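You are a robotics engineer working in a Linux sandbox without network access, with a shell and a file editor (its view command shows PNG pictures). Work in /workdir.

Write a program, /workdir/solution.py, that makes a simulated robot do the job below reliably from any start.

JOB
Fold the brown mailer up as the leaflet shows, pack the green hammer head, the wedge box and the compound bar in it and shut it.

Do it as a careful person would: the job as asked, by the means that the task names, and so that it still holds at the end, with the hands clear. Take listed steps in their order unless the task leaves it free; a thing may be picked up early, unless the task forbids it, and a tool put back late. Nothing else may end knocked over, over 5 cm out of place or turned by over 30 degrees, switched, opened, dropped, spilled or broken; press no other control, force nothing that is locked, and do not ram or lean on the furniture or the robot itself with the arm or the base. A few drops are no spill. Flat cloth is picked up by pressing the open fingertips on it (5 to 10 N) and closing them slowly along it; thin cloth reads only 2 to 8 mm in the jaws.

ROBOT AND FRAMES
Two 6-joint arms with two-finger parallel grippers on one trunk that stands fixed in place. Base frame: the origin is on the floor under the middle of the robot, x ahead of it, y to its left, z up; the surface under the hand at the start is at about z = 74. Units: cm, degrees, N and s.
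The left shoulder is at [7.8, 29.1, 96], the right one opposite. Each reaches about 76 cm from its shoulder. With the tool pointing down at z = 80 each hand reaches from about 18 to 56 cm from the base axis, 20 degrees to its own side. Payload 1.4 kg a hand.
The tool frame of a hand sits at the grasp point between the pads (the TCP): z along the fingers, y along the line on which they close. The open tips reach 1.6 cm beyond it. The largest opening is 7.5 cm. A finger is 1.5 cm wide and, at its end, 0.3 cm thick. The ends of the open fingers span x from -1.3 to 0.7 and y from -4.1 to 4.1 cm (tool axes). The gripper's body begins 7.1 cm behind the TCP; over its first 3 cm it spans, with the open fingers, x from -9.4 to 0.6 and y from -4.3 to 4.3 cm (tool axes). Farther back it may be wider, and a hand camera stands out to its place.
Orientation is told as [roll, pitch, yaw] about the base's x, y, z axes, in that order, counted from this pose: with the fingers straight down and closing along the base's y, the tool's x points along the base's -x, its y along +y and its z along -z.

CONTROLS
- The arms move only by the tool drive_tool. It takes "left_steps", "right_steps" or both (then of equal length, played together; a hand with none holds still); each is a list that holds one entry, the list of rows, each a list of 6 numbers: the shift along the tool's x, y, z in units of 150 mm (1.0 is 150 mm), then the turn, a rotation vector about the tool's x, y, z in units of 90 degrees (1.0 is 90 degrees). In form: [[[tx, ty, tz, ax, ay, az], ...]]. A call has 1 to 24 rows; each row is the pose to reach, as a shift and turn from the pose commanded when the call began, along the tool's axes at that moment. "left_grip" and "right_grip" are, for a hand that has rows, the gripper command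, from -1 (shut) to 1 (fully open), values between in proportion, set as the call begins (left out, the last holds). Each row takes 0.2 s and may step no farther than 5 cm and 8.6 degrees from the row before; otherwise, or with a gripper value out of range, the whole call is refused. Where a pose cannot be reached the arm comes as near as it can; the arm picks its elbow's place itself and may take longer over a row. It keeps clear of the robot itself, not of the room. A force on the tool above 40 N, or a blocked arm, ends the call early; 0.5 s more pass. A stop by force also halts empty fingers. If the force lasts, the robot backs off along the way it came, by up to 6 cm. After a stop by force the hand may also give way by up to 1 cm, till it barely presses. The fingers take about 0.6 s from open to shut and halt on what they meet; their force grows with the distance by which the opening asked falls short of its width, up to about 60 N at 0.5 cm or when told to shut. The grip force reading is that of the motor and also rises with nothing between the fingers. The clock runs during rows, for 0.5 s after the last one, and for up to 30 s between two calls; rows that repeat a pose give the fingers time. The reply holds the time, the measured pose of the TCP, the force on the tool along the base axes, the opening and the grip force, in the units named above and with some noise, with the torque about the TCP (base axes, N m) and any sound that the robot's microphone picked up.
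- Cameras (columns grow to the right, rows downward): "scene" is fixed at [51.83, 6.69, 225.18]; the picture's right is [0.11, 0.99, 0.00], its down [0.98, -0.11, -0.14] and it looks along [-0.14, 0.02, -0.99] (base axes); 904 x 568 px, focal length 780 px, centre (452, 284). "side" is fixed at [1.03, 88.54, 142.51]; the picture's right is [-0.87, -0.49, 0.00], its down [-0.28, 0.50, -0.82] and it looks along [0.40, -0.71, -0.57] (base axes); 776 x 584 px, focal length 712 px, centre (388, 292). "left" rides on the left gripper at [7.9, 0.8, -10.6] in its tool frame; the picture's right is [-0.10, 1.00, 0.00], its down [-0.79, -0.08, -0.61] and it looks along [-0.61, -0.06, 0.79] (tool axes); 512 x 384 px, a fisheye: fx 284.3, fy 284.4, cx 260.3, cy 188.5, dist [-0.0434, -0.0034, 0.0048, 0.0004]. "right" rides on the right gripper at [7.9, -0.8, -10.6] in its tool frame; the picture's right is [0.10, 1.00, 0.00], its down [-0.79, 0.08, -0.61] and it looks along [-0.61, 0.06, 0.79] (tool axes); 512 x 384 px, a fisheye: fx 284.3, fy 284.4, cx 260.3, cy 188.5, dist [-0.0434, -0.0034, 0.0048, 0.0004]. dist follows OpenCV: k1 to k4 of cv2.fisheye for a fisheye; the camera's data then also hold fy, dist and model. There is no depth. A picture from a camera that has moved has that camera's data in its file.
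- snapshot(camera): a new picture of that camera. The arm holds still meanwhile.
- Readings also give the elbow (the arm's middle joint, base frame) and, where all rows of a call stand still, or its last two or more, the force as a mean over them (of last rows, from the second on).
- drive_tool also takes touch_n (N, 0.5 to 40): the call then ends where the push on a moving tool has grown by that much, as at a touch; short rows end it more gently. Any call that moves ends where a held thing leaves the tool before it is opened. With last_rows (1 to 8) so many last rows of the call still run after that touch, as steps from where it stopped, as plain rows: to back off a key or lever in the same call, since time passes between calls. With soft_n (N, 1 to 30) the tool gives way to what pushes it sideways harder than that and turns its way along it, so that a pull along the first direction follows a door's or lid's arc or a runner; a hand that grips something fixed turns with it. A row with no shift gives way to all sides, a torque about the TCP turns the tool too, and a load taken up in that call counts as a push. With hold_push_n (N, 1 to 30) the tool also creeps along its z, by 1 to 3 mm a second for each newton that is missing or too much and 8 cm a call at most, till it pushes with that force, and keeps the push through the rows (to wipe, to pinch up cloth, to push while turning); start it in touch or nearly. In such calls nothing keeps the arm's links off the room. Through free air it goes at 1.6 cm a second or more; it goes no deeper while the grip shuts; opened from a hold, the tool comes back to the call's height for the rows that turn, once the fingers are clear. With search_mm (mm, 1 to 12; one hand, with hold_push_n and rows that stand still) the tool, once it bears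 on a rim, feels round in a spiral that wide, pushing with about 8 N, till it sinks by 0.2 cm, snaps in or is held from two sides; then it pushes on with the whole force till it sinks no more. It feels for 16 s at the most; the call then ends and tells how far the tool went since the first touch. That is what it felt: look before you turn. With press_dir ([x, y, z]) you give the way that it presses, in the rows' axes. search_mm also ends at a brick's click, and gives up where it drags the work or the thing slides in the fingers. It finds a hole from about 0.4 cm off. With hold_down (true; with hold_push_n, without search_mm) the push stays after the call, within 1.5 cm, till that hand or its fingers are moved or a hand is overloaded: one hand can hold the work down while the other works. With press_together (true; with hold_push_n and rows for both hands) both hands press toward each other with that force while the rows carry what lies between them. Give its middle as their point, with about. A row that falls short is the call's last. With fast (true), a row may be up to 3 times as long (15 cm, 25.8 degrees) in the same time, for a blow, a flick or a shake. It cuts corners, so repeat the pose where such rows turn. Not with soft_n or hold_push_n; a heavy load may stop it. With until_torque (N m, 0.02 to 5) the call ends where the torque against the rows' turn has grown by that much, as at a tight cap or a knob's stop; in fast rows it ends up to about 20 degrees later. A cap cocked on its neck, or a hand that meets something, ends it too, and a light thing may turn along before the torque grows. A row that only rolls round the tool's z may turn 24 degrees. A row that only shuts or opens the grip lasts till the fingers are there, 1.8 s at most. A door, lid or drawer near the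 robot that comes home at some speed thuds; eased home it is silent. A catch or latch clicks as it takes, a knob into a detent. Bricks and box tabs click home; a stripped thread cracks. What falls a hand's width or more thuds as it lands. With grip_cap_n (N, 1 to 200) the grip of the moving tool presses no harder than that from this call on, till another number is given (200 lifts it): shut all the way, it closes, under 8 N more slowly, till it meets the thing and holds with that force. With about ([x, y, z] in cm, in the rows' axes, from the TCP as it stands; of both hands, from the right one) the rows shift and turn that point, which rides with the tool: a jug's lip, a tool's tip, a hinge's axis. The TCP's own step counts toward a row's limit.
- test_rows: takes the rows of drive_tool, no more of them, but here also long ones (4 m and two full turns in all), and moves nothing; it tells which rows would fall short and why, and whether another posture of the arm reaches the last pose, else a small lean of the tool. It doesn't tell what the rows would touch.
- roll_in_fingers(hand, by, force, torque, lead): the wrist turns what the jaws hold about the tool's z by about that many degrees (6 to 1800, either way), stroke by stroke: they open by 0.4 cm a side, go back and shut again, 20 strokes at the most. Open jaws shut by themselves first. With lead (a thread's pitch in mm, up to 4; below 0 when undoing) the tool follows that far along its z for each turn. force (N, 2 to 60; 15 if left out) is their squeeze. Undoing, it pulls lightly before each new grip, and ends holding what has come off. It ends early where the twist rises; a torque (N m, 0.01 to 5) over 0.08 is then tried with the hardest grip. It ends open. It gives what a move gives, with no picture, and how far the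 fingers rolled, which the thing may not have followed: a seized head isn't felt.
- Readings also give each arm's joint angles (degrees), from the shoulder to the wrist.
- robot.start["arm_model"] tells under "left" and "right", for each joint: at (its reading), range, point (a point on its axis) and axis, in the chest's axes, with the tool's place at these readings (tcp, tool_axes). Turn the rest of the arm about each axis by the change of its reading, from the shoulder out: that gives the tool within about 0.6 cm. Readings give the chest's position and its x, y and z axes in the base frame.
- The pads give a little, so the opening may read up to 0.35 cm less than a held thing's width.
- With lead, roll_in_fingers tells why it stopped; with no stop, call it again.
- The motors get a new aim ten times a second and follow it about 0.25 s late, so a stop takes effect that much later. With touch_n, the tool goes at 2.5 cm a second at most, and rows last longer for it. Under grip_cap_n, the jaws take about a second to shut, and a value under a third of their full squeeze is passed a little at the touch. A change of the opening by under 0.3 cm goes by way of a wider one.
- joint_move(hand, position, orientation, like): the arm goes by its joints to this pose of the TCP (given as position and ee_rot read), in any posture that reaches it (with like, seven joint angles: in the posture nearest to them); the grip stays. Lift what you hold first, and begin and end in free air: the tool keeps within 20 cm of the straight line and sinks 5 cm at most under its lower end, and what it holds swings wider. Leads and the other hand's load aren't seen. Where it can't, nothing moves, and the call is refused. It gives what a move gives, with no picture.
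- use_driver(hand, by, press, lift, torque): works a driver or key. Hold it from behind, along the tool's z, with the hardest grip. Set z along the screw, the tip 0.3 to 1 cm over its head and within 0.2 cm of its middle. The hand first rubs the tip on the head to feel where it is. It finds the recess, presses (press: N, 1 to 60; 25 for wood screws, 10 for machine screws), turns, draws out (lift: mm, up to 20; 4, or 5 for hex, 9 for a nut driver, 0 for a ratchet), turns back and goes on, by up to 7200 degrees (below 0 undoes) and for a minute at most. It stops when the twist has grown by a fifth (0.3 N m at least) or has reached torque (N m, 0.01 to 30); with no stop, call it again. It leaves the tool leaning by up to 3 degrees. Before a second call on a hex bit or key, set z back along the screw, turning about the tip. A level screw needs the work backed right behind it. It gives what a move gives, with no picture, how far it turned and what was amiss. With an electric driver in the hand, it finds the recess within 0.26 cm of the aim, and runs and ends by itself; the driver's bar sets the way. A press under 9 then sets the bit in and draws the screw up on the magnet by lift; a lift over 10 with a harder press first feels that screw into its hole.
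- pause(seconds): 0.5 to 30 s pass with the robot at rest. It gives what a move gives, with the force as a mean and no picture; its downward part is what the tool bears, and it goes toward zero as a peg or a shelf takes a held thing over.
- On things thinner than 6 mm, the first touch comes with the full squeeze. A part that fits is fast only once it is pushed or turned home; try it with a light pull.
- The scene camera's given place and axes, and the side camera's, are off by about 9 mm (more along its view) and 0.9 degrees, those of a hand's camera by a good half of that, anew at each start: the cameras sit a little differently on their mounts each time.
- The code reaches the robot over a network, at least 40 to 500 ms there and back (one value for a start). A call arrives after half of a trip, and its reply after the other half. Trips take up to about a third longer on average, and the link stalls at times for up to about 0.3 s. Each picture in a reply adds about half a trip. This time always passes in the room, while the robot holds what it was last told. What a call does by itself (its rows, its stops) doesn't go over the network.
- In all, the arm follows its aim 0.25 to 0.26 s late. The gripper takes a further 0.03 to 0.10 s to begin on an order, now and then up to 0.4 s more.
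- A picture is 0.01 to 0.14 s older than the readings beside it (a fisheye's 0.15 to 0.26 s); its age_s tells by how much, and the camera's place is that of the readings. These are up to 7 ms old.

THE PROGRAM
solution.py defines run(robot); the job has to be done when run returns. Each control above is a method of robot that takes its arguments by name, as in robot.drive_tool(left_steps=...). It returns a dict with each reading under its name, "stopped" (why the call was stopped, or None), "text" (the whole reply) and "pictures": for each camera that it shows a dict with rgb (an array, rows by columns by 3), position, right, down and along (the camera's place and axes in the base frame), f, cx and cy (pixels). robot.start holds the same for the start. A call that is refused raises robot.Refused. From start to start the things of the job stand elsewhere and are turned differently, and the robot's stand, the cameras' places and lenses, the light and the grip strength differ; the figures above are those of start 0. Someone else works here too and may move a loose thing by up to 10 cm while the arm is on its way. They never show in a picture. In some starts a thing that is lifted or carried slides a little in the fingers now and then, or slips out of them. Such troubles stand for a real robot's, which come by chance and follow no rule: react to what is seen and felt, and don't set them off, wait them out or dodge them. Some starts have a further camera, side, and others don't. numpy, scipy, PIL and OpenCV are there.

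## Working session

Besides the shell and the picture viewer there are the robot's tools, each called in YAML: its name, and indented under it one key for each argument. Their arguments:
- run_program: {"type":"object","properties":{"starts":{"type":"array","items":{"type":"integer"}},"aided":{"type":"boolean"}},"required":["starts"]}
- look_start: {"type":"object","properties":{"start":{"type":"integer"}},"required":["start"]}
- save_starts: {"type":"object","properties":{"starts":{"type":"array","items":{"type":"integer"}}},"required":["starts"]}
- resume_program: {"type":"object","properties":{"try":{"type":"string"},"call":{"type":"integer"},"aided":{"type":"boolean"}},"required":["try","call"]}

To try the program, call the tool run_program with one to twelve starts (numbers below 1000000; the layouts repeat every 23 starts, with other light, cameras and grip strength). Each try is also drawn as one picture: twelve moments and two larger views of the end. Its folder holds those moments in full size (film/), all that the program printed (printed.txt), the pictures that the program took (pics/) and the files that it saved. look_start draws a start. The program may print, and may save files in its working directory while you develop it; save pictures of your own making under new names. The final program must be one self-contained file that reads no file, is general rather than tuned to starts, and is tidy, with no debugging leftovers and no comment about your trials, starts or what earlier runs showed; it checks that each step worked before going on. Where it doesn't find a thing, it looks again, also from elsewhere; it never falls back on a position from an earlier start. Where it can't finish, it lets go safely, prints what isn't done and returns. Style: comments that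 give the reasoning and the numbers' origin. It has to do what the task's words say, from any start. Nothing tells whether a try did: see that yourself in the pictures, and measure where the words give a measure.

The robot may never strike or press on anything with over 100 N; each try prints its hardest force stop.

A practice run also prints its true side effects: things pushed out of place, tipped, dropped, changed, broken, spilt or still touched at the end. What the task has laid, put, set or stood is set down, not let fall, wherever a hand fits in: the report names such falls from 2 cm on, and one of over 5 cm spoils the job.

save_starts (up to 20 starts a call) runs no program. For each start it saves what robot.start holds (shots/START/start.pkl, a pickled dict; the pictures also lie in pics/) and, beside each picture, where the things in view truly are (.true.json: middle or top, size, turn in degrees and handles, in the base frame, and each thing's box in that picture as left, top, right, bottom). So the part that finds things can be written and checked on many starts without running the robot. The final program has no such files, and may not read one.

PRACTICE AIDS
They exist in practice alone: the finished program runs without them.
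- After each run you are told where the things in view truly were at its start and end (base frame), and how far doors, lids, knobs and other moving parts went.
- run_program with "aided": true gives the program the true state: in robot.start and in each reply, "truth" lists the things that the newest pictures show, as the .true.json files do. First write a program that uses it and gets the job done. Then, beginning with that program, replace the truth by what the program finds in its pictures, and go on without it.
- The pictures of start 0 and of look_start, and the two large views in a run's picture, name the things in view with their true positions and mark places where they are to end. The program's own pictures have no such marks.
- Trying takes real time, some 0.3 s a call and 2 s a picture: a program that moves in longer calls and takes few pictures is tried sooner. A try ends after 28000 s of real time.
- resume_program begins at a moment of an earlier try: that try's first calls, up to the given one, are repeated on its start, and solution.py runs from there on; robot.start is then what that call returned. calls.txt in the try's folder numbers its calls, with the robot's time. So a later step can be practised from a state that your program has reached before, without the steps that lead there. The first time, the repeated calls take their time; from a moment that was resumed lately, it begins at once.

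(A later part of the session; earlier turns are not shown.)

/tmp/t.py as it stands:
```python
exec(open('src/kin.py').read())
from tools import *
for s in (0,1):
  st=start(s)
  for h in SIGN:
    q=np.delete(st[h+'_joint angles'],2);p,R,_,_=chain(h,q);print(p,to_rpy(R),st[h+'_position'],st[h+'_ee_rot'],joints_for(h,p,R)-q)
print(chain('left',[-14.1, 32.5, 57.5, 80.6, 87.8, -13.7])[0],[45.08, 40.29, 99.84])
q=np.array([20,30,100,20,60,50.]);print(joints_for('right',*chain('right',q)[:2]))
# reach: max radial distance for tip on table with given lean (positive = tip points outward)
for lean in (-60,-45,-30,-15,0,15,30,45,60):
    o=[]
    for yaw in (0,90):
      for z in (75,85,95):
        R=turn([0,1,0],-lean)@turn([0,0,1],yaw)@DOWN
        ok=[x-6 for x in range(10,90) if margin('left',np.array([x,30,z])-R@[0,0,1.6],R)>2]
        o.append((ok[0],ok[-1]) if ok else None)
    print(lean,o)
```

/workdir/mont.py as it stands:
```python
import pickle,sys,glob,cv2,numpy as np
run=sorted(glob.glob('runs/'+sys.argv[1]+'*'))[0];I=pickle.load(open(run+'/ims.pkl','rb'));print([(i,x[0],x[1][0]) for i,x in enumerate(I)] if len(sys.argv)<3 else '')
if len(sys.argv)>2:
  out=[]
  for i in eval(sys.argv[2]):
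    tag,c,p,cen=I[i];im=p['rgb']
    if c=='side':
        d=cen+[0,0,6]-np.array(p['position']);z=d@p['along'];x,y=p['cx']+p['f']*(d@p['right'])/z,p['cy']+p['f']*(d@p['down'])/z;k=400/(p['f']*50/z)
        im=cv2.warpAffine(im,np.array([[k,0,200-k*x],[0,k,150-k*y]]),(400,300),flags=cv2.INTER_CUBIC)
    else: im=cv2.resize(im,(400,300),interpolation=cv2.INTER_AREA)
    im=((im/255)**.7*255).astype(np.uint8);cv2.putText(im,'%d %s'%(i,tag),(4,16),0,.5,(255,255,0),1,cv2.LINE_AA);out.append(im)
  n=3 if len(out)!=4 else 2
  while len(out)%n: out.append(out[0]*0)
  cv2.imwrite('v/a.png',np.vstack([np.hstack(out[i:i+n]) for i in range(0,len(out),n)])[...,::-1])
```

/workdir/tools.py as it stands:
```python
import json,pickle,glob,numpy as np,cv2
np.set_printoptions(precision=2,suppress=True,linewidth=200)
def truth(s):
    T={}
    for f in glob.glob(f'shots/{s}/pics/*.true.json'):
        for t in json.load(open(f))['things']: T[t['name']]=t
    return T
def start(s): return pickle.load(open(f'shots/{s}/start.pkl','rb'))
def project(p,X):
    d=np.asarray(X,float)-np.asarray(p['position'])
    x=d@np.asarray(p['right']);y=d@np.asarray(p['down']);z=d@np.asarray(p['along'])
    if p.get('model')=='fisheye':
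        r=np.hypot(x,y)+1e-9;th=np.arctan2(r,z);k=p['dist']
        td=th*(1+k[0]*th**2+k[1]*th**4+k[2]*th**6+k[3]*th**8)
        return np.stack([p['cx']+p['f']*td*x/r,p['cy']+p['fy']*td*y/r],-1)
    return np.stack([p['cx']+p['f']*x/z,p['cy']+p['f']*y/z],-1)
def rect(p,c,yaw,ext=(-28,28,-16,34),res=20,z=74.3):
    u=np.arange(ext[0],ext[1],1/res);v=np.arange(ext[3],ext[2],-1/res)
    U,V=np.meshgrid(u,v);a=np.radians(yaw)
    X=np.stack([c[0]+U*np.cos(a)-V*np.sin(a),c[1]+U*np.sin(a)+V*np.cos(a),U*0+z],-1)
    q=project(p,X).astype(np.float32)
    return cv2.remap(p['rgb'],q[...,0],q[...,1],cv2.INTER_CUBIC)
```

```bash
cd /workdir; cat src/arm.py; cat src/dev1.py; cat mk0.py
```

```text
UP = np.array([0.0, 0.0, 1.0])
RAD = np.pi / 180
TABLE = 74.0
OTHER = {"left": "right", "right": "left"}
TIP = {"left": np.array([-0.1, 0, 1.45]), "right": np.array([-0.1, 0, 1.58])}
STIFFNESS = np.array([72, 72, 72, 13, 12, 10]) * RAD
SAG = np.array([0, 0.04, 0.04, 0.3, 0.3, 0])


def unit(v):
    v = np.asarray(v, float)
    return v / np.linalg.norm(v)


def spin(rotvec):
    angle = np.linalg.norm(rotvec)
    return turn(rotvec, angle) if angle > 1e-9 else np.eye(3)


def rotvec(R):
    return Rotation.from_matrix(R).as_rotvec(degrees=True)


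def sag(hand, q):
    p, R, P, A = chain(hand, q)
    masses = [(1.4, (P[1] + P[2]) / 2), (1.0, (P[2] + P[3]) / 2), (0.45, 0.2 * P[3] + 0.8 * P[4] + 5 * SIGN[hand] * A[4]),
              (0.4, P[5]), (0.7, p + R @ [-4.2, 0, -9.5])]
    torque = np.zeros(6)
    for k, (m, c) in enumerate(masses, 2):
        r = c - P[:k]
        torque[:k] += 0.0981 * m * (r[:, 0] * A[:k, 1] - r[:, 1] * A[:k, 0])
    return SAG * torque


class Arm:
    def __init__(self, hand):
        self.hand = hand
        self.fix = np.zeros(17)
        self.foot = np.array([6, 30 * SIGN[hand], 91.9])

    def real(self, p, R):
        q = joints_for(self.hand, p, R)
        p, R, _, _ = chain(self.hand, q + self.fix[:6] + sag(self.hand, q))
        B = spin([*self.fix[15:17], 0])
        return self.foot + self.fix[12:15] + B @ (p - self.foot), B @ R

    def read(self, p, R, push=None):
        B = spin([*self.fix[15:17], 0]).T
        q = joints_for(self.hand, self.foot + B @ (p - self.foot - self.fix[12:15]), B @ R)
        if q is None:
            raise ValueError(f"out of reach {self.hand} {p}")
        q = q - self.fix[:6] - sag(self.hand, q)
        if push is not None:
            p, R, P, A = chain(self.hand, q)
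            q = q + (np.cross(A, p + R @ TIP[self.hand] - P) @ push[:3] + A @ push[3:]) / 100 / STIFFNESS
        if (q < Q_LOW).any() or (q > Q_HIGH).any():
            raise ValueError(f"LIMIT {self.hand} {p.round(1)} {q.round(0)}")
        return chain(self.hand, q)[:2]


Way = namedtuple("Way", "place axes wrench step", defaults=(np.zeros(6), 2.5))


class Stopped(Exception):
    pass


class Rig:
    def __init__(self, robot):
        self.robot = robot
        self.last = robot.start
        self.arm = {h: Arm(h) for h in SIGN}
        self.order, self.aim = {}, {}
        for h in SIGN:
            self.forget(h)

    def forget(self, h):
        self.order[h] = self.reading(h)
        self.aim[h] = Way(*self.tip(h))

    def reading(self, h):
        return np.array(self.last[h + "_position"]), from_rpy(self.last[h + "_ee_rot"])

    def opening(self, h):
        return self.last[h + "_gripper_width"]

    def tip(self, h):
        p, R = self.arm[h].real(*self.reading(h))
        return p + R @ TIP[h], R

    def load(self, h):
        q = joints_for(h, *self.reading(h))
        p, R, P, A = chain(h, q)
        J = np.cross(A, p + R @ TIP[h] - P) / 100
        torque = (joints_for(h, *self.order[h]) - q) * STIFFNESS - A @ self.aim[h].wrench[3:] / 100
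        return np.linalg.lstsq(J / STIFFNESS[:, None] ** 0.5, torque / STIFFNESS ** 0.5, rcond=None)[0]

    def jump(self, h, way):
        p, R = self.arm[h].read(way.place - way.axes @ TIP[h], way.axes)
        self.last = self.robot.joint_move(hand=h, position=p.tolist(), orientation=to_rpy(R).tolist())
        self.order[h] = p, R
        self.aim[h] = Way(way.place, way.axes)

    def between(self, h, a, b, t):
        R = spin(rotvec(b.axes @ a.axes.T) * t) @ a.axes
        return self.arm[h].read(a.place + t * (b.place - a.place) - R @ TIP[h], R, a.wrench + t * (b.wrench - a.wrench))

    def move(self, paths, width=None, rest=0, **options):
        paths = {h: [self.aim[h], *path] for h, path in paths.items()}
        poses = {h: [] for h in paths}
        for k in range(1, max(map(len, paths.values()))):
            legs = {h: (path[min(k - 1, len(path) - 1)], path[min(k, len(path) - 1)]) for h, path in paths.items()}
            n = max(1, *(int(norm(b.place - a.place) / b.step + 0.95) for a, b in legs.values()),
                    *(int(norm((b.wrench - a.wrench)[:3]) / 6 + 0.95) for a, b in legs.values()))
            while True:
                rows = {h: [self.between(h, a, b, i / n) for i in range(1, n + 1)] for h, (a, b) in legs.items()}
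                size = max(max(norm(q - p) / 4.8, norm(rotvec(R.T @ S)) / 8.4) for h in rows
                           for (p, R), (q, S) in zip([[self.order[h], *poses[h]][-1], *rows[h]], rows[h]))
                if size <= 1:
                    break
                n = int(n * size) + 1
            for h in rows:
                poses[h] += rows[h]
        for h in poses:
            self.aim[h] = paths[h][-1]
            poses[h] += [poses[h][-1] if poses[h] else self.order[h]] * rest
        for first in range(0, max(map(len, poses.values())), 24):
            call = dict(options)
            for h in poses:
                p0, R0 = self.order[h]
                part = poses[h][first:first + 24]
                call[h + "_steps"] = [[np.r_[R0.T @ (p - p0) / 15, rotvec(R0.T @ R) / 90].tolist() for p, R in part]]
                if width is not None:
                    call[h + "_grip"] = width / 3.75 - 1
            self.last = self.robot.drive_tool(**call)
            for h in poses:
                self.order[h] = poses[h][:first + 24][-1]
            if self.last["stopped"] or "out of reach" in self.last["text"]:
                for h in poses:
                    self.forget(h)
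                raise Stopped(self.last["stopped"] or "out of reach")


import pickle
np.set_printoptions(precision=1,suppress=True,linewidth=200)
class Dev(Folder):
    def __init__(s,robot):
        super().__init__(robot);s.ang={};s.ims=[];s.states=[];s.items={}
        s.twin=not isinstance(robot,Spy)
        if s.twin: SAG[:]=0;TIP['left'][2]=TIP['right'][2]=1.55
        c=robot.snapshot(camera='scene')['pictures']['scene']['position']
        s.n=min(FIXES,key=lambda n:np.linalg.norm(np.array(FIXES[n]['cam'])-c))
        for h in SIGN: s.arm[h].fix=np.array(FIXES[s.n][h])*(not s.twin);s.forget(h)
        s.shown={};s.truth(None,('scene','side'))
    def truth(s,tag,cams,pose=True):
        for c in cams:
            r=s.robot.snapshot(camera=c)
            if tag and (c!='scene') and not(s.twin and c!='side'): s.ims.append((tag,c,r['pictures'][c],s.centre))
            for t in r['truth']:
                if t['name']=='brown mailer':
                    s.now=(*t['centre'][:2],t['yaw'],t['tilt'])
                    if pose: s.centre=np.array([*t['centre'][:2],TABLE]);s.yaw=t['yaw']
                elif 'mailer' not in t['name']: s.items[t['name'].split()[0]]=(np.array(t['centre']),turn(UP,t['yaw']+90*('hammer' in t['name']))@U,0)
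                elif 'now' in t: s.ang[''.join(w[0] for w in t['name'].split()[2:])]=t['now']
        s.states.append((tag,r.get('clock',s.last['clock']),dict(order={h:[x.tolist() for x in s.order[h]] for h in SIGN},aim={h:[np.asarray(x).tolist() for x in s.aim[h]] for h in SIGN},centre=s.centre.tolist(),yaw=float(s.yaw))))
        ch={k:v for k,v in s.ang.items() if abs(v-s.shown.get(k,0))>s.eps}
        if tag: s.shown.update(ch)
        return 't%.0f (%g %g %g %g) '%(s.last['clock'],*s.now)+' '.join('%s=%.0f'%x for x in sorted(ch.items()))+('\n        '+s.robot.report() if s.twin else '')
    def see(s,tag): print(tag.upper(),s.truth(tag,('scene','side')))
    def note(s,tag,h):
        B=s.frame(h).T
        print(' ',tag,'lag',s.lag(h),'ff',B@s.aim[h].wrench[:3],'F',-B@s.last[h+'_ft_force'],'w',s.opening(h),s.truth(tag,('side',h),False))
    verbose=0;eps=1.5
    def log(s,h):
        if s.verbose: print('     .',s.lag(h),s.frame(h).T@s.aim[h].wrench[:3])
    def save(s): pickle.dump(s.ims,open('ims.pkl','wb'));pickle.dump(s.states,open('states.pkl','wb'))
    def restore(s,z):
        for h in SIGN: s.order[h]=tuple(map(np.array,z['order'][h]));s.aim[h]=Way(*map(np.array,z['aim'][h]))
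        s.centre=np.array(z['centre']);s.yaw=z['yaw']
class Spy:
    def __init__(s,robot): s.r=robot;s.start=robot.start if 'left_position' in robot.start else robot.pause(seconds=.5);s.Refused=robot.Refused;s.log=[]
    def __getattr__(s,name):
        def f(**kw):
            r=getattr(s.r,name)(**kw)
            s.log.append((name,kw,{k:v for k,v in r.items() if k!='pictures'}))
            for l in r['text'].split('\n'):
                if l and not l.startswith(('left_','right_','chest','clock','taken')) and 'joints allow' not in l and 'stops so far' not in l: print('   >>',l[:200])
            return r
        return f
def run(robot):
    spy=Spy(robot);d=Dev(spy)
    if STATE: d.restore(STATE)
    try: exp(d)
    except Exception as e:
        import traceback;print('FAIL',repr(e)[:100],[(f.name,f.lineno) for f in traceback.extract_tb(e.__traceback__)][2:]);d.see('fail')
    finally: d.save();pickle.dump(spy.log,open('log.pkl','wb'))
import pickle,numpy as np,sys
from tools import start
Z=pickle.load(open('cal4.pkl','rb'))
ALL={}
for s in (6,7,18):
  fix={}
  for h in('left','right'):
    z=Z['runs/004_start%d'%s,h];f=np.r_[z[:6]*2,z[6:12]/2,z[12:17]]
    f[1:5]+=(z[17:21]*[.2,.2,1,1]-[.04,.04,.3,.3])*[8,5,.4,0];f[3]+=.06
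    fix[h]=f.round(3).tolist()
  fix['cam']=list(map(float,start(s)['pictures']['scene']['position']));ALL[s]=fix
import glob
ST=None
if len(sys.argv)>2:
  run=sorted(glob.glob('runs/'+sys.argv[2]+'*'))[0];S=pickle.load(open(run+'/states.pkl','rb'))
  tag,clock,ST=[x for x in S if x[0]==sys.argv[3]][int(sys.argv[4]) if len(sys.argv)>4 else 0]
  print('resume',run[5:],[l.split()[0] for l in open(run+'/calls.txt') if l[0].isdigit() and float(l.split()[1])<=clock+.06][-1],clock)
open('solution.py','w').write(''.join(open('src/%s.py'%f).read() for f in'kin arm gap fold dev1'.split())+'\nSTATE=%r\nFIXES=%r\nL,R="left","right"\ndef exp(d):\n    %s\n'%(ST,ALL,sys.argv[1]))
```

```bash
cd /workdir; tail -32 runs/042_start18/printed.txt; python3 mont.py 042 "[35,36,38,40,42,44,37,39,41,43,45,47]"
```

```text
  swung lag [-0.1 -0.3 -0.2] ff [0. 0. 0.] F [-1.9  1.1 -0.9] w 0.21 t475 (39.3 0.3 -89 0) l=2 llw=105
  let lag [ 0.1 -0.1  0.2] ff [0. 0. 0.] F [ 0.3 -0.8  0.2] w 4.96 t480 (39.3 0.3 -89 0) llw=55
SWUNG t480 (39.3 0.3 -89 0) 
  w100 lag [ 0.4  0.2 -0.1] ff [-2.7 -0.6  0.8] F [-1.5 -2.  -1.6] w 6.78 t488 (39.3 0.3 -89 0) llw=103
  w125 lag [ 0.4  0.1 -0.2] ff [-3.4  0.   0. ] F [-1.5 -1.3  0.4] w 3.98 t492 (39.3 0.3 -89 0) llw=134
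  w165 lag [-0.  -0.  -0.2] ff [-2. -0.  0.] F [-3.   1.6  0.5] w 1.31 t495 (39.3 0.3 -89 0) llw=168
  winged lag [ 0.   0.2 -0.1] ff [0. 0. 0.] F [1.4 3.5 0.6] w 6.48 t498 (39.3 0.3 -89 0) llw=91
ONE WING t505 (39.2 0.3 -89 0) 
  swung lag [ 0.  -0.3 -0.2] ff [0. 0. 0.] F [-2.9  1.2 -1.1] w 0.21 t523 (39.3 0.3 -89 0) rlw=104
  let lag [ 0.2 -0.1 -0.1] ff [0. 0. 0.] F [ 1.7 -2.5 -0.2] w 4.99 t528 (39.3 0.3 -89 0) rlw=54
SWUNG t528 (39.3 0.3 -89 0) 
  w100 lag [ 0.3  0.2 -0.1] ff [-2.7 -0.4  0.6] F [-1.1 -1.4 -0.1] w 6.76 t535 (39.3 0.3 -89 0) rlw=102
  w125 lag [ 0.4  0.2 -0.2] ff [-3.4 -0.   0. ] F [-2.1 -0.1  0.8] w 3.97 t540 (39.3 0.3 -89 0) l=0 lbe=90 rlw=132
  w165 lag [-0.1 -0.1 -0.1] ff [-2.  0.  0.] F [-1.9  0.9 -0.6] w 1.27 t543 (39.3 0.3 -89 0) l=2 rlw=166
  winged lag [ 0.   0.1 -0.1] ff [0. 0. 0.] F [ 2.1  2.2 -0.2] w 6.53 t546 (39.3 0.3 -89 0) rlw=90
  flap lag [-0.2 -0.3 -0.1] ff [-0.   3.2  0. ] F [-1.5  0.5 -2.8] w 0.2 t554 (39.3 0.3 -89 0) bw=86 l=-2 tf=76
  flapped lag [0.1 0.1 0.2] ff [0. 0. 0.] F [ 2.  -0.8  1.1] w 5.04 t559 (39.3 0.3 -89 0) tf=38
READY t566 (39.3 0.2 -89 0) l=2
  s1 lag [-0.1 -0.1  0. ] ff [0. 0. 0.] F [ 0.2 -2.6 -0.2] w 0.01 t575 (39.3 0.2 -89 0) 
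  s1 lag [-0.1  0.3  0.5] ff [ 0.  -1.5 -2.2] F [ 2.  -5.4 -1.7] w 0.01 t577 (39.3 0.2 -89 0) bw=88 l=12 tf=46
  s1 lag [-0.7 -0.2  1.4] ff [-0.  -0.2 -5.3] F [-2.3  2.5 -0.5] w 0.01 t580 (39.3 0.2 -89 0) bw=91 l=20
  s1 lag [-1.1 -0.4  1.8] ff [-0.   1.  -6.8] F [ 1.5 -4.6 -5.3] w 0.01 t582 (39.3 0.2 -89 0) l=30 tf=39
  s1 lag [-1.1  0.2  1.5] ff [-0.   1.2 -6.6] F [-1.7 -0.6 -5.4] w 0.01 t584 (39.3 0.2 -89 0) l=37
  s1 lag [-1.2 -0.8  1.2] ff [ 0.   2.5 -6.2] F [ 0.3 -2.  -0.5] w 0.01 t586 (39.3 0.2 -89 0) 
  s2 lag [-0.8 -3.2 -1.3] ff [-0.   6.2 -2.5] F [-0.1 -0.1 -0.6] w 0.01 t589 (38.8 0 -91 0) l=57
  s2 lag [-0.2  0.7  1.2] ff [ 0.  -2.9 -3.5] F [ 0.4 -3.5 -2.1] w 0.01 t589 (38.8 0 -91 0) 
  s3 lag [-0.2 -4.1 -2.6] ff [ 0.   6.6 -0.8] F [-0.3 -0.1 -1.3] w 0.01 t592 (38.8 0 -91 0) l=69
  s3 lag [-0.3  0.3  0.9] ff [-0.  -1.8 -4. ] F [ 0.7 -5.  -0.4] w 0.01 t592 (38.8 0 -91 0) 
  s4 lag [-0.8  1.1  1.8] ff [ 0.  -1.7 -4.2] F [-0.8 -0.6 -1.4] w 0.01 t596 (38.5 0 -91 0) l=79
  s5 lag [-0.9  0.5  0.7] ff [  0.   0. -18.] F [ -2.1  -1.4 -19.3] w 0.01 t599 (38.5 0 -91 0) l=87 tf=16
SHUT t602 (38.5 -0.1 -91 0) l=70 tf=32
END t606 (39.6 -1 -83 0) l=53 tf=36
```

View /workdir/v/a.png

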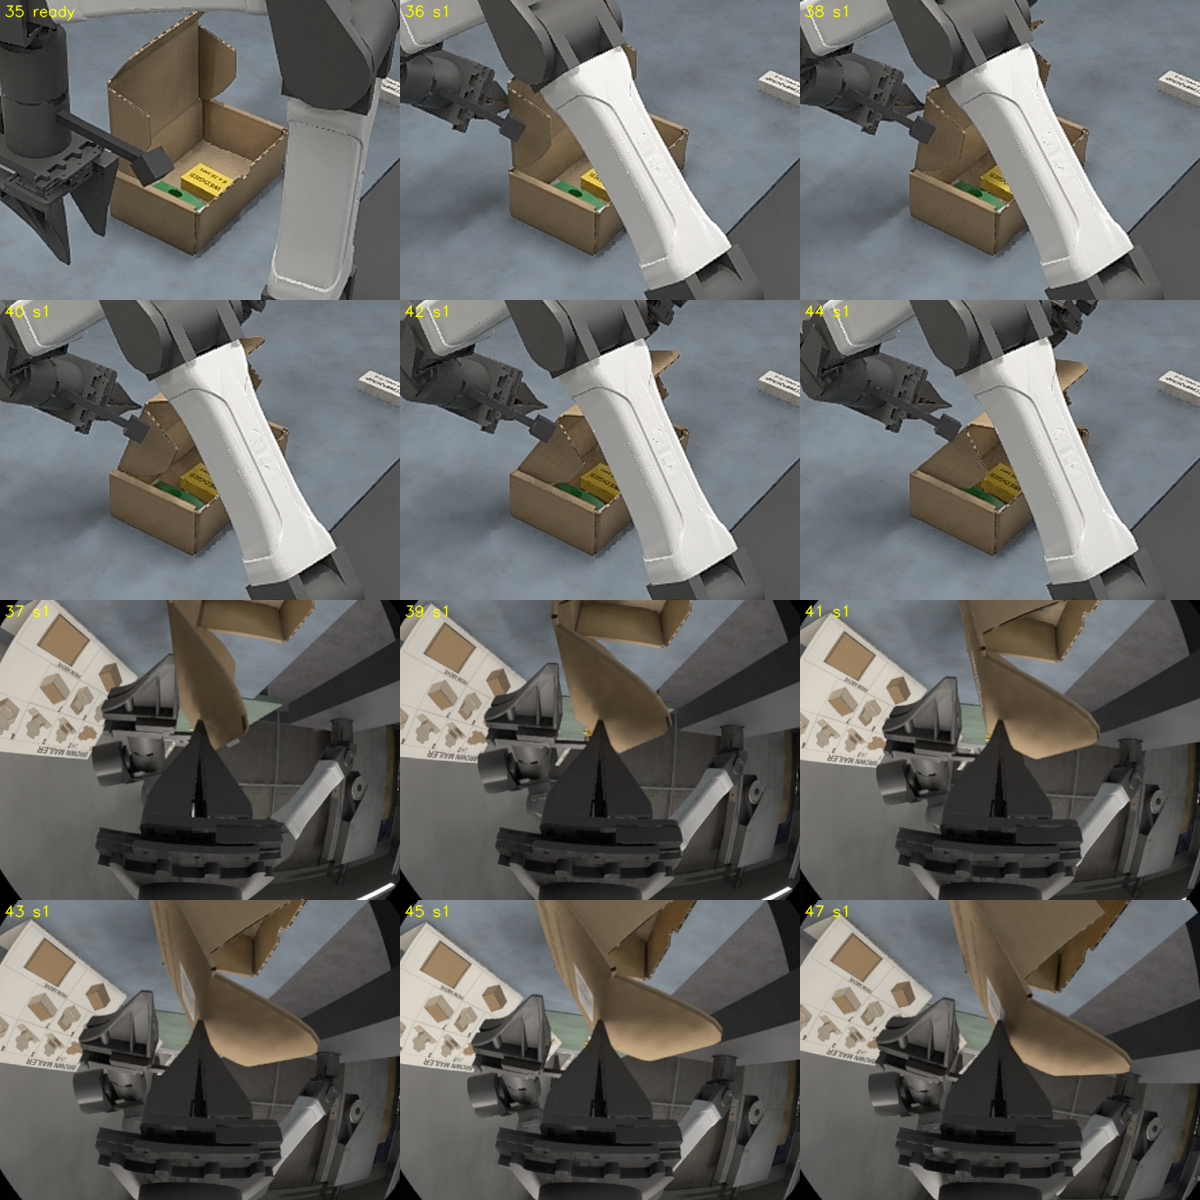

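```bash
cd /workdir; cat twin.py; cat dry.py; cat t.py; cat src/kin.py src/gap.py
```

```text
"""Offline stand-in (my own model) for dry runs of manoeuvres."""
import mujoco,numpy as np,cv2,copy,pickle
exec(open('/workdir/src/kin.py').read())
CAP=[(0,[0,1,1.3],[-1,4,-7],.5),(0,[0,-1,1.3],[-1,-4,-7],.5),(0,[0,1,1.3],[-9,4,-5.5],.5),(0,[0,-1,1.3],[-9,-4,-5.5],.5),
(0,[-8.4,2.7,-8.2],[-8.4,-2.7,-8.2],1.7),(0,[-1,2.8,-8.6],[-1,-2.8,-8.6],1.7),(0,[-4.6,0,-10],[-4.6,0,-15],3.1),(0,[9,1,-12],[9,-1,-12],1.6),(0,[0,0,-12],[8,0,-12],.7),
(1,[2,0,-1],[0,0,2],2.9),(2,[5.2,0,4.3],[7.6,0,7.3],3.6),(2,[2.1,0,3.9],[7.4,0,3.5],2.35),(2,[.4,-1.8,.5],[.4,1.8,.5],3.6),(3,[5,0,3.4],[25.2,0,.3],4.06),(4,[0,0,0],[26,0,0],5.2)]
LK=np.array([c[0] for c in CAP]);CX=np.array([[*c[1],*c[2],c[3]] for c in CAP],float)
def caps(h,q):
    p,R,P,A=chain(h,q);s=SIGN[h]
    def fr(a,b,y):
        x=(b-a)/np.linalg.norm(b-a);return np.stack([x,y,np.cross(x,y)],1)
    x5=R[:,2];z5=A[4]*s
    F=[(p,R),(P[4],np.stack([x5,np.cross(z5,x5),z5],1)),(P[3],fr(P[3],P[4],A[3])),(P[2],fr(P[2],P[3],A[3])),(P[1],fr(P[1],P[2],A[3]))]
    o=np.array([F[k][0] for k in LK]);M=np.array([F[k][1] for k in LK])
    return o+np.einsum('kij,kj->ki',M,CX[:,:3]),o+np.einsum('kij,kj->ki',M,CX[:,3:6])
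def segd(a,b,c,d):
    u=b-a;v=d-c;w=a-c;A=(u*u).sum(-1)+1e-9;B=(u*v).sum(-1);C=(v*v).sum(-1)+1e-9;D=(u*w).sum(-1);E=(v*w).sum(-1)
    s=np.clip((B*E-C*D)/(A*C-B*B+1e-9),0,1);t=np.clip((B*s+E)/C,0,1);s=np.clip((B*t-D)/A,0,1)
    return np.linalg.norm(w+s[...,None]*u-t[...,None]*v,axis=-1)
def gaps(Q):
    (a,b),(c,d)=E=[caps(h,Q[h]) for h in SIGN];r=CX[:,6]
    g=segd(a[:,None],b[:,None],c[None],d[None])-r[:,None]-r;hh=np.outer(LK==0,LK==0)
    out={'arm':g[~hh].min(),'hand':g[hh].min()}
    for h,(a,b) in zip(SIGN,E):
        p=(a+np.linspace(0,1,5)[:,None,None]*(b-a))[:,:-2]
        g1=np.hypot(np.maximum(p[...,0]-16,0),np.maximum(p[...,2]-89.2,0));g2=np.hypot(p[...,0]+1,p[...,1])-3
        g3=np.sqrt((p[...,0]-5)**2+(abs(p[...,1])-30)**2+np.maximum(abs(p[...,2]-90)-6,0)**2)-6
        own=(segd(a[:9,None],b[:9,None],a[None,-2:],b[None,-2:])-r[:9,None]-r[-2:]).min()
        out['body'+h[0]]=min((np.minimum(np.minimum(g1,g2),g3)-r[:-2]).min(),own+2)
        out['lim'+h[0]]=min((Q[h]-Q_LOW).min(),(Q_HIGH-Q[h]).min())
    return out
T=.14
def panels():
    R=lambda u0,u1,v0,v1:[(u0,v0),(u1,v0),(u1,v1),(u0,v1)]
    P=[('floor',None,(0,0),None,R(-10.32,10.32,-6.15,6.15),0),('front wall','floor',(0,-6.15),(-1,0),R(-10,10,-12.85,-6.15),20),('back wall','floor',(0,6.15),(1,0),R(-10,10,6.15,12.88),20),
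       ('lid','back wall',(0,12.88),(1,0),R(-9.2,9.2,12.88,24.86),18.4),('tuck flap','lid',(0,24.86),(1,0),[(-8.75,24.86),(8.75,24.86),(8.75,29),(8.2,30.4),(6.75,31),(-6.75,31),(-8.2,30.4),(-8.75,29)],17.5)]
    for n,s in(('right',1),('left',-1)):
        M=lambda L,t=1:[(s*u,t*v) for u,v in L];ear=[(10,6.5),(10,12.6),(13.4,12.45),(15.75,11),(15.75,6.9),(15.4,6.55)]
        P+=[(n+' front ear','front wall',(s*10,0),(0,-s),M(ear,-1),6.1),(n+' back ear','back wall',(s*10,0),(0,-s),M(ear),6.1),
            (n+' outer wall','floor',(s*10.32,0),(0,-s),M(R(10.32,17.02,-6.3,6.3)),12.3),(n+' wall top',n+' outer wall',(s*17.02,0),(0,-s),M(R(17.02,17.7,-5.87,5.87)),11.7),
            (n+' inner wall',n+' wall top',(s*17.7,0),(0,-s),M([(17.7,-5.87),(24.2,-5.6),(24.2,5.6),(17.7,5.87)]),11.7),
            (n+' lid wing','lid',(s*9.2,0),(0,-s),M([(9.2,13.15),(10.3,13.4),(11.45,13.9),(13.17,15.45),(15,18.3),(15,22.2),(9.2,24.15)]),11)]
    return P
PAN=panels();LEN=np.array([p[5] for p in PAN[1:]])
f3=lambda v:' '.join('%.5f'%(x/100) for x in np.ravel(v))
def build(c,yaw,items,par):
    A=[];act=[];eq=[]
    def mesh(V): A.append('<mesh name="m%d" vertex="%s"/>'%(len(A),f3(V)));return 'type="mesh" mesh="m%d"'%(len(A)-1)
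    def panel(p):
        n,_,o,ax,poly,L=p;V=np.array(poly);area=abs(cv2.contourArea(V.astype(np.float32)));lo,hi=V.min(0),V.max(0)
        g='type="box" pos="%s" size="%s"'%(f3([*(lo+hi)/2,0]),f3([*(hi-lo)/2,T])) if abs(area-np.prod(hi-lo))<.01 else mesh([(u,v,z) for u,v in poly for z in(-T,T)])
        j='<joint name="%s" pos="%s" axis="%d %d 0" stiffness="%f" damping="%f" frictionloss="%f" armature="2e-5" range="-100 %d"/>'%(n,f3([*o,0]),*ax,par['k']*L,L*3e-4,par['k']*L*.015,175) if ax else '<freejoint name="floor"/>'
        if 'inner' in n: j+='<site name="%s tab" pos="%f 0 0"/>'%(n.split()[0],.243*np.sign(o[0]))
        if not ax: j+='<site name="right slot" pos=".0964 0 .001"/><site name="left slot" pos="-.0964 0 .001"/>'
        head='pos="%s" euler="0 0 %f"'%(f3([*c,74+T]),yaw) if not ax else ''
        return '<body name="%s" %s>%s<geom name="%s" %s mass="%f" friction="%f" rgba=".8 .6 .35 1"/>%s</body>'%(n,head,j,n,g,area*5e-5,par['mu'],''.join(panel(k) for k in PAN if k[1]==n))
    W=panel(PAN[0])
    for h in SIGN:
        p,R,P,Ax=chain(h,Q_HOME);a,b=caps(h,Q_HOME);ct='contype="%d" conaffinity="%d"'%((2,5) if h=='left' else (4,3));s=''
        for k in range(6):
            s+='<body gravcomp="1"><joint name="%s%d" pos="%s" axis="%s" armature="%f" damping="%f" frictionloss="%f" solimpfriction=".999 .999 .001"/><inertial pos="%s" mass="%f" diaginertia=".001 .001 .001"/>'%(h,k,f3(P[k]),f3(Ax[k]*100),.05 if k<3 else .004,6 if k<3 else .9,par['fr']*(.35 if k<3 else .06),f3(P[min(k+1,5)]/2+P[k]/2),[.2,1.4,1,.45,.4,.3][k])
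            act.append('<position joint="%s%d" kp="%f"/>'%(h,k,[72,72,68,14,11.5,9][k]*par['kp']))
            for i in np.nonzero(LK==5-k)[0] if k<5 else ():s+='<geom name="%s arm%d" group="3" type="capsule" fromto="%s" size="%f" %s rgba=".7 .7 .7 1"/>'%(h[0].upper(),i,f3([a[i],b[i]]),CX[i,6]/100-.006,ct)
        N=h[0].upper();G=lambda n,g,m=.05:'<geom name="%s %s" %s mass="%f" %s friction="%f" rgba=".35 .35 %f 1"/>'%(N,n,g,m,ct,par['muf'],.35 if h=='left' else .5)
        s+='<body name="%stool" gravcomp="1" pos="%s" xyaxes="%s">'%(h,f3(p),f3(R.T[:2]*100))+G('plate','type="box" pos="-.044 0 -.0845" size=".05 .043 .0135"',.3)+G('motor','type="cylinder" pos="-.044 0 -.135" size=".03 .04"')+G('cam','type="sphere" pos=".088 %f -.118" size=".017"'%(.008*SIGN[h]))+G('stalk','type="capsule" fromto="0 0 -.12 .08 0 -.12" size=".006"')
        for t in(1,-1):
            sec=[(1.55,.45,-.65,.25,.25),(-.25,.5,-2,.4,.3),(-2.4,.55,-4.3,1.1,.4),(-5.5,.6,-9,2.4,.6),(-7.1,.6,-9.4,2.4,2.4)]
            s+='<body gravcomp="1"><joint name="%sf%d" type="slide" axis="0 %d 0" armature="2" damping="150" range="0 .0375"/>'%(h,t,t)
            for i in range(4): s+=G('f%d%s'%(i,'+-'[t<0]),mesh([v for z,x1,x0,t1,t0 in (sec[i:i+2] if i else [sec[0],(-.25,.5,-2,.38,.3),(-7.1,.6,-7.1,.38,.3)]) for v in((x1-.03*(i>0),t*.1*(i>0),z),(x1-.03*(i>0),t*(t1-.05*(i==1)),z),(x0,t*.1*(i>0),z),(x0,t*(t0-.05*(i==1)),z))]),.01)
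            s+='</body>';act.append('<position joint="%sf%d" kp="24000" forcerange="-30 30"/>'%(h,t))
        eq.append('<joint joint1="%sf1" joint2="%sf-1" solref=".004 1"/>'%(h,h));W+=s+'</body>'*7
    eq+=['<connect site1="%s tab" site2="%s slot" active="false" solref=".02 1"/>'%(n,n) for n in('right','left')]
    for n,(p,y,sz,m) in items.items(): W+='<body name="%s" pos="%s" euler="0 0 %f"><freejoint/><geom name="%s" type="box" size="%s" mass="%f" friction=".5" rgba=".3 .8 .3 1"/></body>'%(n,f3(p),y,n,f3(np.array(sz)/2),m)
    return mujoco.MjModel.from_xml_string('<mujoco><option timestep=".001" integrator="implicitfast" cone="elliptic" impratio="10" noslip_iterations="2"/><default><geom solref=".004 1" solimp=".97 .995 .001"/></default><asset>%s</asset><worldbody><geom name="table" type="plane" pos="0 0 .74" size="2 2 .1" friction="%f" rgba=".5 .6 .7 1"/>%s</worldbody><actuator>%s</actuator><equality>%s</equality></mujoco>'%(''.join(A),par['mut'],W,''.join(act),''.join(eq)))
PK,RS=[0,9,15,25,33,56,72,78,110,132,144,152,161,180],[-9,0,2.2,6,10,21,33,39,58,75,82,88,94,106]
PAR=dict(k=.06,M=.02,y0=40,y1=.0,mu=.5,mut=.7,muf=.75,fr=1,kp=1)
class Twin:
    class Refused(Exception):pass
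    twin=True
    def __init__(s,c=(37,-2),yaw=-90,items={},**par):
        s.par={**PAR,**par};s.m=m=build(c,yaw,items,s.par);s.d=mujoco.MjData(m);s.items=items
        s.J={h:[m.joint(h+str(k)).qposadr[0] for k in range(6)] for h in SIGN};s.C=np.array([m.joint(p[0]).qposadr[0] for p in PAN[1:]])
        s.cmd={h:(np.array([28,35*SIGN[h],96.]),DOWN) for h in SIGN};s.q={h:joints_for(h,*s.cmd[h]) for h in SIGN};s.w={h:7.5 for h in SIGN};s.wn=dict(s.w)
        for h in SIGN:
            s.d.qpos[s.J[h]]=np.radians(s.q[h]-Q_HOME)
            for t in(1,-1): s.d.joint(h+'f%d'%t).qpos=.0375
        s.top=0*s.C;s.JI=[m.joint(p[0]).id for p in PAN[1:]];s.touch={};s.worst={};s.latch=set();s.sound='';s.film=None;s.play(s.q,.2);s.start=s.reply()
    def play(s,Q,dur):
        n=int(dur/.01);q0=dict(s.q);m,d=s.m,s.d;f=np.zeros(6)
        for i in range(n):
            for k,h in enumerate(SIGN):
                if h in Q: s.q[h]=q0[h]+(Q[h]-q0[h])*(i+1)/n
                s.wn[h]+=np.clip((s.w[h] or -.3)-s.wn[h],-.125,.125)
                d.ctrl[8*k:8*k+6]=np.radians(s.q[h]-Q_HOME);d.ctrl[8*k+6:8*k+8]=s.wn[h]/200
            mujoco.mj_step(m,d,10)
            a=np.degrees(d.qpos[s.C]);r=np.degrees(m.qpos_spring[s.C]);r=np.maximum(r,np.where(a>0,np.interp(a,PK,RS),a-9));r=np.minimum(r,np.where(a<-9,-np.interp(-a,PK,RS),a+9))
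            y=np.where(a>r,np.maximum(np.interp(r,RS[1:],PK[1:])-r,11),np.maximum(np.interp(-r,RS[1:],PK[1:])+r,11))
            m.qpos_spring[s.C]=np.radians(r);m.jnt_stiffness[s.JI]=s.par['M']*LEN*np.interp(r,[20,75],[1,.8])/np.radians(y)
            for k,nm in enumerate(('right','left')):
                p=d.body('floor').xmat.reshape(3,3).T@(d.site(nm+' tab').xpos-d.site(nm+' slot').xpos)
                if abs(p[0])<.002 and abs(p[2])<.003 and not d.eq_active[2+k]: d.eq_active[2+k]=1;print('CLICK',nm)
            if i%5==0:
                s.cur={}
                for j,c in enumerate(d.contact):
                    a,b=sorted(m.geom(g).name for g in c.geom)
                    if a[1]==' ' or 'table' not in(a,b): mujoco.mj_contactForce(m,d,j,f);k=short(a).rstrip('+-')+':'+short(b);s.cur[k]=s.cur.get(k,0)+f[0];s.touch[k]=max(s.touch.get(k,0),s.cur[k])
        for k,v in gaps(s.q).items(): s.worst[k]=min(s.worst.get(k,99),v)
        if s.film is not None: s.film.append(d.qpos.copy())
    def report(s):
        t=' '.join('%s=%.0f/%.0f'%(*x,s.cur.get(x[0],0)) for x in sorted(s.touch.items()) if x[1]>.5 and (x[0][1]==' ' or 'lw' in x[0] or 'tf' in x[0]))+' | '+' '.join('%s%s=%.1f'%('!!'*bool(v<.5),k,v) for k,v in s.worst.items() if v<(6 if 'lim' in k else 3));s.touch={};s.worst={};return t
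    def reply(s):
        r=dict(clock=round(s.d.time,1),stopped=None,text='')
        for h in SIGN:
            q=np.degrees(s.d.qpos[s.J[h]])+Q_HOME;p,R,P,A=chain(h,q);k=8*(h=='right')
            w=np.linalg.lstsq(np.c_[np.cross(A,p-P)/100,A],-s.d.actuator_force[k:k+6],rcond=None)[0]
            r.update({h+'_moment':w[3:],h+'_position':p,h+'_ee_rot':to_rpy(R),h+'_ft_force':w[:3],h+'_grip_force':round(-s.d.actuator_force[k+6],1),h+'_gripper_width':round(200*s.d.joint(h+'f1').qpos[0],2)})
        return r
    def drive_tool(s,**k):
        H=[h for h in SIGN if h+'_steps' in k];c0=dict(s.cmd)
        for h in H:
            if 'grip_cap_n' in k: i=6+8*(h=='right');f=min(30,k['grip_cap_n']);s.m.actuator_forcerange[i:i+2]=-f,50
            if h+'_grip' in k: s.w[h]=(k[h+'_grip']+1)*3.75
        for i in range(len(k[H[0]+'_steps'][0])):
            Q={}
            for h in H:
                r=np.array(k[h+'_steps'][0][i]);p,R=c0[h];new=p+R@r[:3]*15,R@Rotation.from_rotvec(r[3:]*90,degrees=True).as_matrix()
                w=Rotation.from_matrix(s.cmd[h][1].T@new[1]).as_rotvec(degrees=True);L=np.linalg.norm(new[0]-s.cmd[h][0]);f=3 if k.get('fast') else 1
                if L>5*f or np.linalg.norm(w)>8.6*f: raise s.Refused('row %d too long %.1f %s'%(i,L,w))
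                s.cmd[h]=new;Q[h]=joints_for(h,*new)
            s.play(Q,.2)
        s.play({},.5);return s.reply()
    def joint_move(s,hand,position,orientation):
        s.cmd[hand]=np.array(position),from_rpy(orientation);q=joints_for(hand,*s.cmd[hand]);q0=s.q[hand]
        for t in range(1,9): s.play({hand:q0+(q-q0)*t/8},.15)
        s.play({},.5);return s.reply()
    def pause(s,seconds): s.play({},min(seconds,1));return s.reply()
    def snapshot(s,camera):
        T=[]
        for n in ['floor',*s.items]:
            b=s.d.body(n);R=b.xmat.reshape(3,3)
            T.append(dict(name='brown mailer' if n=='floor' else n,centre=(b.xpos*100).round(1),yaw=round(np.degrees(np.arctan2(R[1,0],R[0,0]))),tilt=round(np.degrees(np.arccos(min(1,R[2,2]))))))
        T+=[dict(name='brown mailer '+p[0],now=round(float(np.degrees(a)),1)) for p,a in zip(PAN[1:],s.d.qpos[s.C])]
        return dict(truth=T,pictures={camera:dict(position=np.zeros(3),qpos=s.d.qpos.copy())})
    def draw(s,qpos,eye,at,half=22,size=(330,260)):
        d=mujoco.MjData(s.m);d.qpos[:]=qpos;mujoco.mj_forward(s.m,d);eye=np.array(eye,float);z=np.array(at)-eye;L=np.linalg.norm(z);z/=L
        x=np.cross(z,[0,0,1]);x/=np.linalg.norm(x);y=np.cross(z,x);w,h=size;U,V=np.meshgrid((np.arange(w)-w/2)*2*half/w/L,(np.arange(h)-h/2)*2*half/w/L)
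        vec=z+U[...,None]*x+V[...,None]*y;gid=np.zeros(w*h,np.int32);dist=np.zeros(w*h);nrm=np.zeros(w*h*3)
        mujoco.mj_multiRay(s.m,d,eye/100,vec.ravel(),np.array([1,1,1,0,0,0],np.uint8),1,-1,gid,dist,nrm,w*h,10)
        im=(s.m.geom_rgba[gid,:3]*(.55+.45*abs(nrm.reshape(-1,3)@np.array([.5,.3,.81])))[:,None]*(gid>=0)[:,None]).reshape(h,w,3)*300
        g=s.m.geom_bodyid[gid].reshape(h,w);im[1:,1:][(g[1:,1:]!=g[:-1,1:])|(g[1:,1:]!=g[1:,:-1])]*=.45
        return np.clip(im,0,255).astype(np.uint8)
def short(n): return n if n[1]==' ' or ' ' not in n else ''.join(w[0] for w in n.split())
"""python3 dry.py [load=state] [save=state] [par=..]: run solution.py on the stand-in"""
import sys,time
from twin import *
import twin
o=dict(a.split('=') for a in sys.argv[1:]);load=o.pop('load',None);save=o.pop('save',None);view=o.pop('view','-40,-60,45');sl=o.pop('sl',':');st=o.pop('set','')
t=pickle.load(open('v/%s.pkl'%load,'rb')) if load else Twin(**{k:eval(v) for k,v in o.items()})
for k,v in (x.split(':') for x in st.split(',') if x):
    i=[short(p[0]) if ' ' in p[0] else p[0][0] for p in PAN[1:]].index(k);t.d.qpos[t.C[i]]=t.m.qpos_spring[t.C[i]]=np.radians(float(v));t.top[i]=min(float(v)*2.5+8,float(v)+40)
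t.start=t.reply();g={};exec(open('solution.py').read(),g);d=g['Dev'](t);t0=time.time()
try: g['exp'](d)
except Exception as e:
    import traceback;print('FAIL',repr(e)[:150],[(f.name,f.lineno) for f in traceback.extract_tb(e.__traceback__)][2:]);d.see('fail')
finally:
    if save: pickle.dump(t,open('v/%s.pkl'%save,'wb'))
    ims=[]
    for tag,c,p,cen in eval('d.ims[%s]'%sl):
        for e in view.split('/'):
            im=t.draw(p['qpos'],cen+eval(e),cen+[2,0,9]);cv2.putText(im,tag,(4,16),0,.5,(255,255,0),1,cv2.LINE_AA);ims.append(im)
    while len(ims)%4: ims.append(ims[0]*0)
    if ims: cv2.imwrite('v/a.png',np.vstack([np.hstack(ims[i:i+4]) for i in range(0,len(ims),4)])[...,::-1])
    print('real %.0f s'%(time.time()-t0))
import numpy as np
np.set_printoptions(precision=0,suppress=True,linewidth=200)
exec(''.join(open('src/%s.py'%f).read() for f in'kin arm gap fold'.split()))
F=Folder.__new__(Folder)
def Q(h,place,R,c=(40,0),yaw=-90):
    F.centre=np.array([*c,74.]);F.yaw=yaw;w=F.way(h,np.array(place,float),R);return joints_for(h,w.place-w.axes@TIP[h],w.axes)
def mg(q): return -99 if q is None else min((q-Q_LOW).min(),(Q_HIGH-q).min(),q[2]-20)
from collections import namedtuple

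import cv2
import numpy as np
from numpy.linalg import norm
from scipy.spatial.transform import Rotation

DOWN = np.diag([-1.0, 1.0, -1.0])
SIGN = {"left": 1.0, "right": -1.0}
Q_LOW = np.array([-148.0, -88, 2, -88, 2, -118])
Q_HIGH = np.array([173.0, 118, 175, 88, 178, 118])
Q_HOME = np.array([0.0, 0, 90, 0, 90, 0])


def turn(axis, degrees):
    axis = np.asarray(axis, float)
    x, y, z = axis / np.linalg.norm(axis)
    k = np.array([[0, -z, y], [z, 0, -x], [-y, x, 0]])
    a = np.radians(degrees)
    return np.eye(3) + np.sin(a) * k + (1 - np.cos(a)) * k @ k


def from_rpy(rpy):
    return Rotation.from_euler("xyz", rpy, degrees=True).as_matrix() @ DOWN


def to_rpy(R):
    return Rotation.from_matrix(R @ DOWN).as_euler("xyz", degrees=True)


def chain(hand, q):
    s = SIGN[hand]
    y = 30 * s
    points = np.array([[6, y, 91.9], [8, y, 96], [8, y, 122.4], [32.5, y, 128.4], [39.9, y, 128.4], [43.43, y, 128.4]])
    axes = np.array([[0, 0, -s], [0, 1, 0], [0, 1, 0], [0, 1, 0], [0, 0, s], [-s, 0, 0]])
    R, t = np.eye(3), np.zeros(3)
    P, A = [], []
    for p, a, d in zip(points, axes, np.asarray(q) - Q_HOME):
        P.append(R @ p + t)
        A.append(R @ a)
        r = turn(a, d)
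        t = t + R @ (p - r @ p)
        R = R @ r
    return R @ [56.53, y, 124.0] + t, R @ np.array([[0, 0, 1.0], [0, 1, 0], [-1, 0, 0]]), np.array(P), np.array(A)


def joints_for(hand, p, R):
    s = SIGN[hand]
    w = p - R @ [4.4, 0, 16.63] - [6, 30 * s, 96]
    az = np.degrees(np.arctan2(w[1], w[0]))
    M = turn([0, 0, 1], -az) @ R
    z = M[:, 2]
    swing = np.degrees(np.arcsin(np.clip(z[1], -1, 1)))
    pitch = np.degrees(np.arctan2(-z[2], z[0]))
    N = turn([0, 0, 1], -swing) @ turn([0, 1, 0], -pitch) @ M
    roll = np.degrees(np.arctan2(N[2, 1], N[1, 1]))
    r = np.hypot(w[0], w[1]) - 2 - 7.4 * np.cos(np.radians(pitch))
    h = w[2] + 7.4 * np.sin(np.radians(pitch))
    a, b, d = 26.4, np.hypot(24.5, 6), np.hypot(r, h)
    if d >= a + b or d < 2:
        return None
    q2 = 90 - np.degrees(np.arctan2(h, r) + np.arccos((a * a + d * d - b * b) / (2 * a * d)))
    q3 = 180 - np.degrees(np.arccos((a * a + b * b - d * d) / (2 * a * b)) - np.arctan2(6, 24.5))
    return np.array([-s * az, q2, q3, pitch - q2 - q3 + 90, 90 + s * swing, -s * roll])


def margin(hand, p, R):
    q = joints_for(hand, p, R)
    if q is None:
        return -99.0
    return min((q - Q_LOW).min(), (Q_HIGH - q).min(), q[2] - 20)

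CAP=[(0,[0,1,1.3],[-1,4,-7],.5),(0,[0,-1,1.3],[-1,-4,-7],.5),(0,[0,1,1.3],[-9,4,-5.5],.5),(0,[0,-1,1.3],[-9,-4,-5.5],.5),
(0,[-8.4,2.7,-8.2],[-8.4,-2.7,-8.2],1.7),(0,[-1,2.8,-8.6],[-1,-2.8,-8.6],1.7),(0,[-4.6,0,-10],[-4.6,0,-15],3.1),(0,[9,1,-12],[9,-1,-12],1.6),(0,[0,0,-12],[8,0,-12],.7),
(1,[2,0,-1],[0,0,2],2.9),(2,[5.2,0,4.3],[7.6,0,7.3],3.6),(2,[2.1,0,3.9],[7.4,0,3.5],2.35),(2,[.4,-1.8,.5],[.4,1.8,.5],3.6),(3,[5,0,3.4],[25.2,0,.3],4.06),(4,[0,0,0],[26,0,0],5.2)]
LK=np.array([c[0] for c in CAP]);CX=np.array([[*c[1],*c[2],c[3]] for c in CAP],float)
def caps(h,q):
    p,R,P,A=chain(h,q);s=SIGN[h]
    def fr(a,b,y):
        x=(b-a)/np.linalg.norm(b-a);return np.stack([x,y,np.cross(x,y)],1)
    x5=R[:,2];z5=A[4]*s
    F=[(p,R),(P[4],np.stack([x5,np.cross(z5,x5),z5],1)),(P[3],fr(P[3],P[4],A[3])),(P[2],fr(P[2],P[3],A[3])),(P[1],fr(P[1],P[2],A[3]))]
    o=np.array([F[k][0] for k in LK]);M=np.array([F[k][1] for k in LK])
    return o+np.einsum('kij,kj->ki',M,CX[:,:3]),o+np.einsum('kij,kj->ki',M,CX[:,3:6])
def segd(a,b,c,d):
    u=b-a;v=d-c;w=a-c;A=(u*u).sum(-1)+1e-9;B=(u*v).sum(-1);C=(v*v).sum(-1)+1e-9;D=(u*w).sum(-1);E=(v*w).sum(-1)
    s=np.clip((B*E-C*D)/(A*C-B*B+1e-9),0,1);t=np.clip((B*s+E)/C,0,1);s=np.clip((B*t-D)/A,0,1)
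    return np.linalg.norm(w+s[...,None]*u-t[...,None]*v,axis=-1)
def gaps(Q):
    (a,b),(c,d)=E=[caps(h,Q[h]) for h in SIGN];r=CX[:,6]
    g=segd(a[:,None],b[:,None],c[None],d[None])-r[:,None]-r;hh=np.outer(LK==0,LK==0)
    out={'arm':g[~hh].min(),'hand':g[hh].min()}
    for h,(a,b) in zip(SIGN,E):
        p=(a+np.linspace(0,1,5)[:,None,None]*(b-a))[:,:-2]
        g1=np.hypot(np.maximum(p[...,0]-16,0),np.maximum(p[...,2]-89.2,0));g2=np.hypot(p[...,0]+1,p[...,1])-3
        g3=np.sqrt((p[...,0]-5)**2+(abs(p[...,1])-30)**2+np.maximum(abs(p[...,2]-90)-6,0)**2)-6
        own=(segd(a[:9,None],b[:9,None],a[None,-2:],b[None,-2:])-r[:9,None]-r[-2:]).min()
        out['body'+h[0]]=min((np.minimum(np.minimum(g1,g2),g3)-r[:-2]).min(),own+2)
        out['lim'+h[0]]=min((Q[h]-Q_LOW).min(),(Q_HIGH-Q[h]).min())
    return out
```

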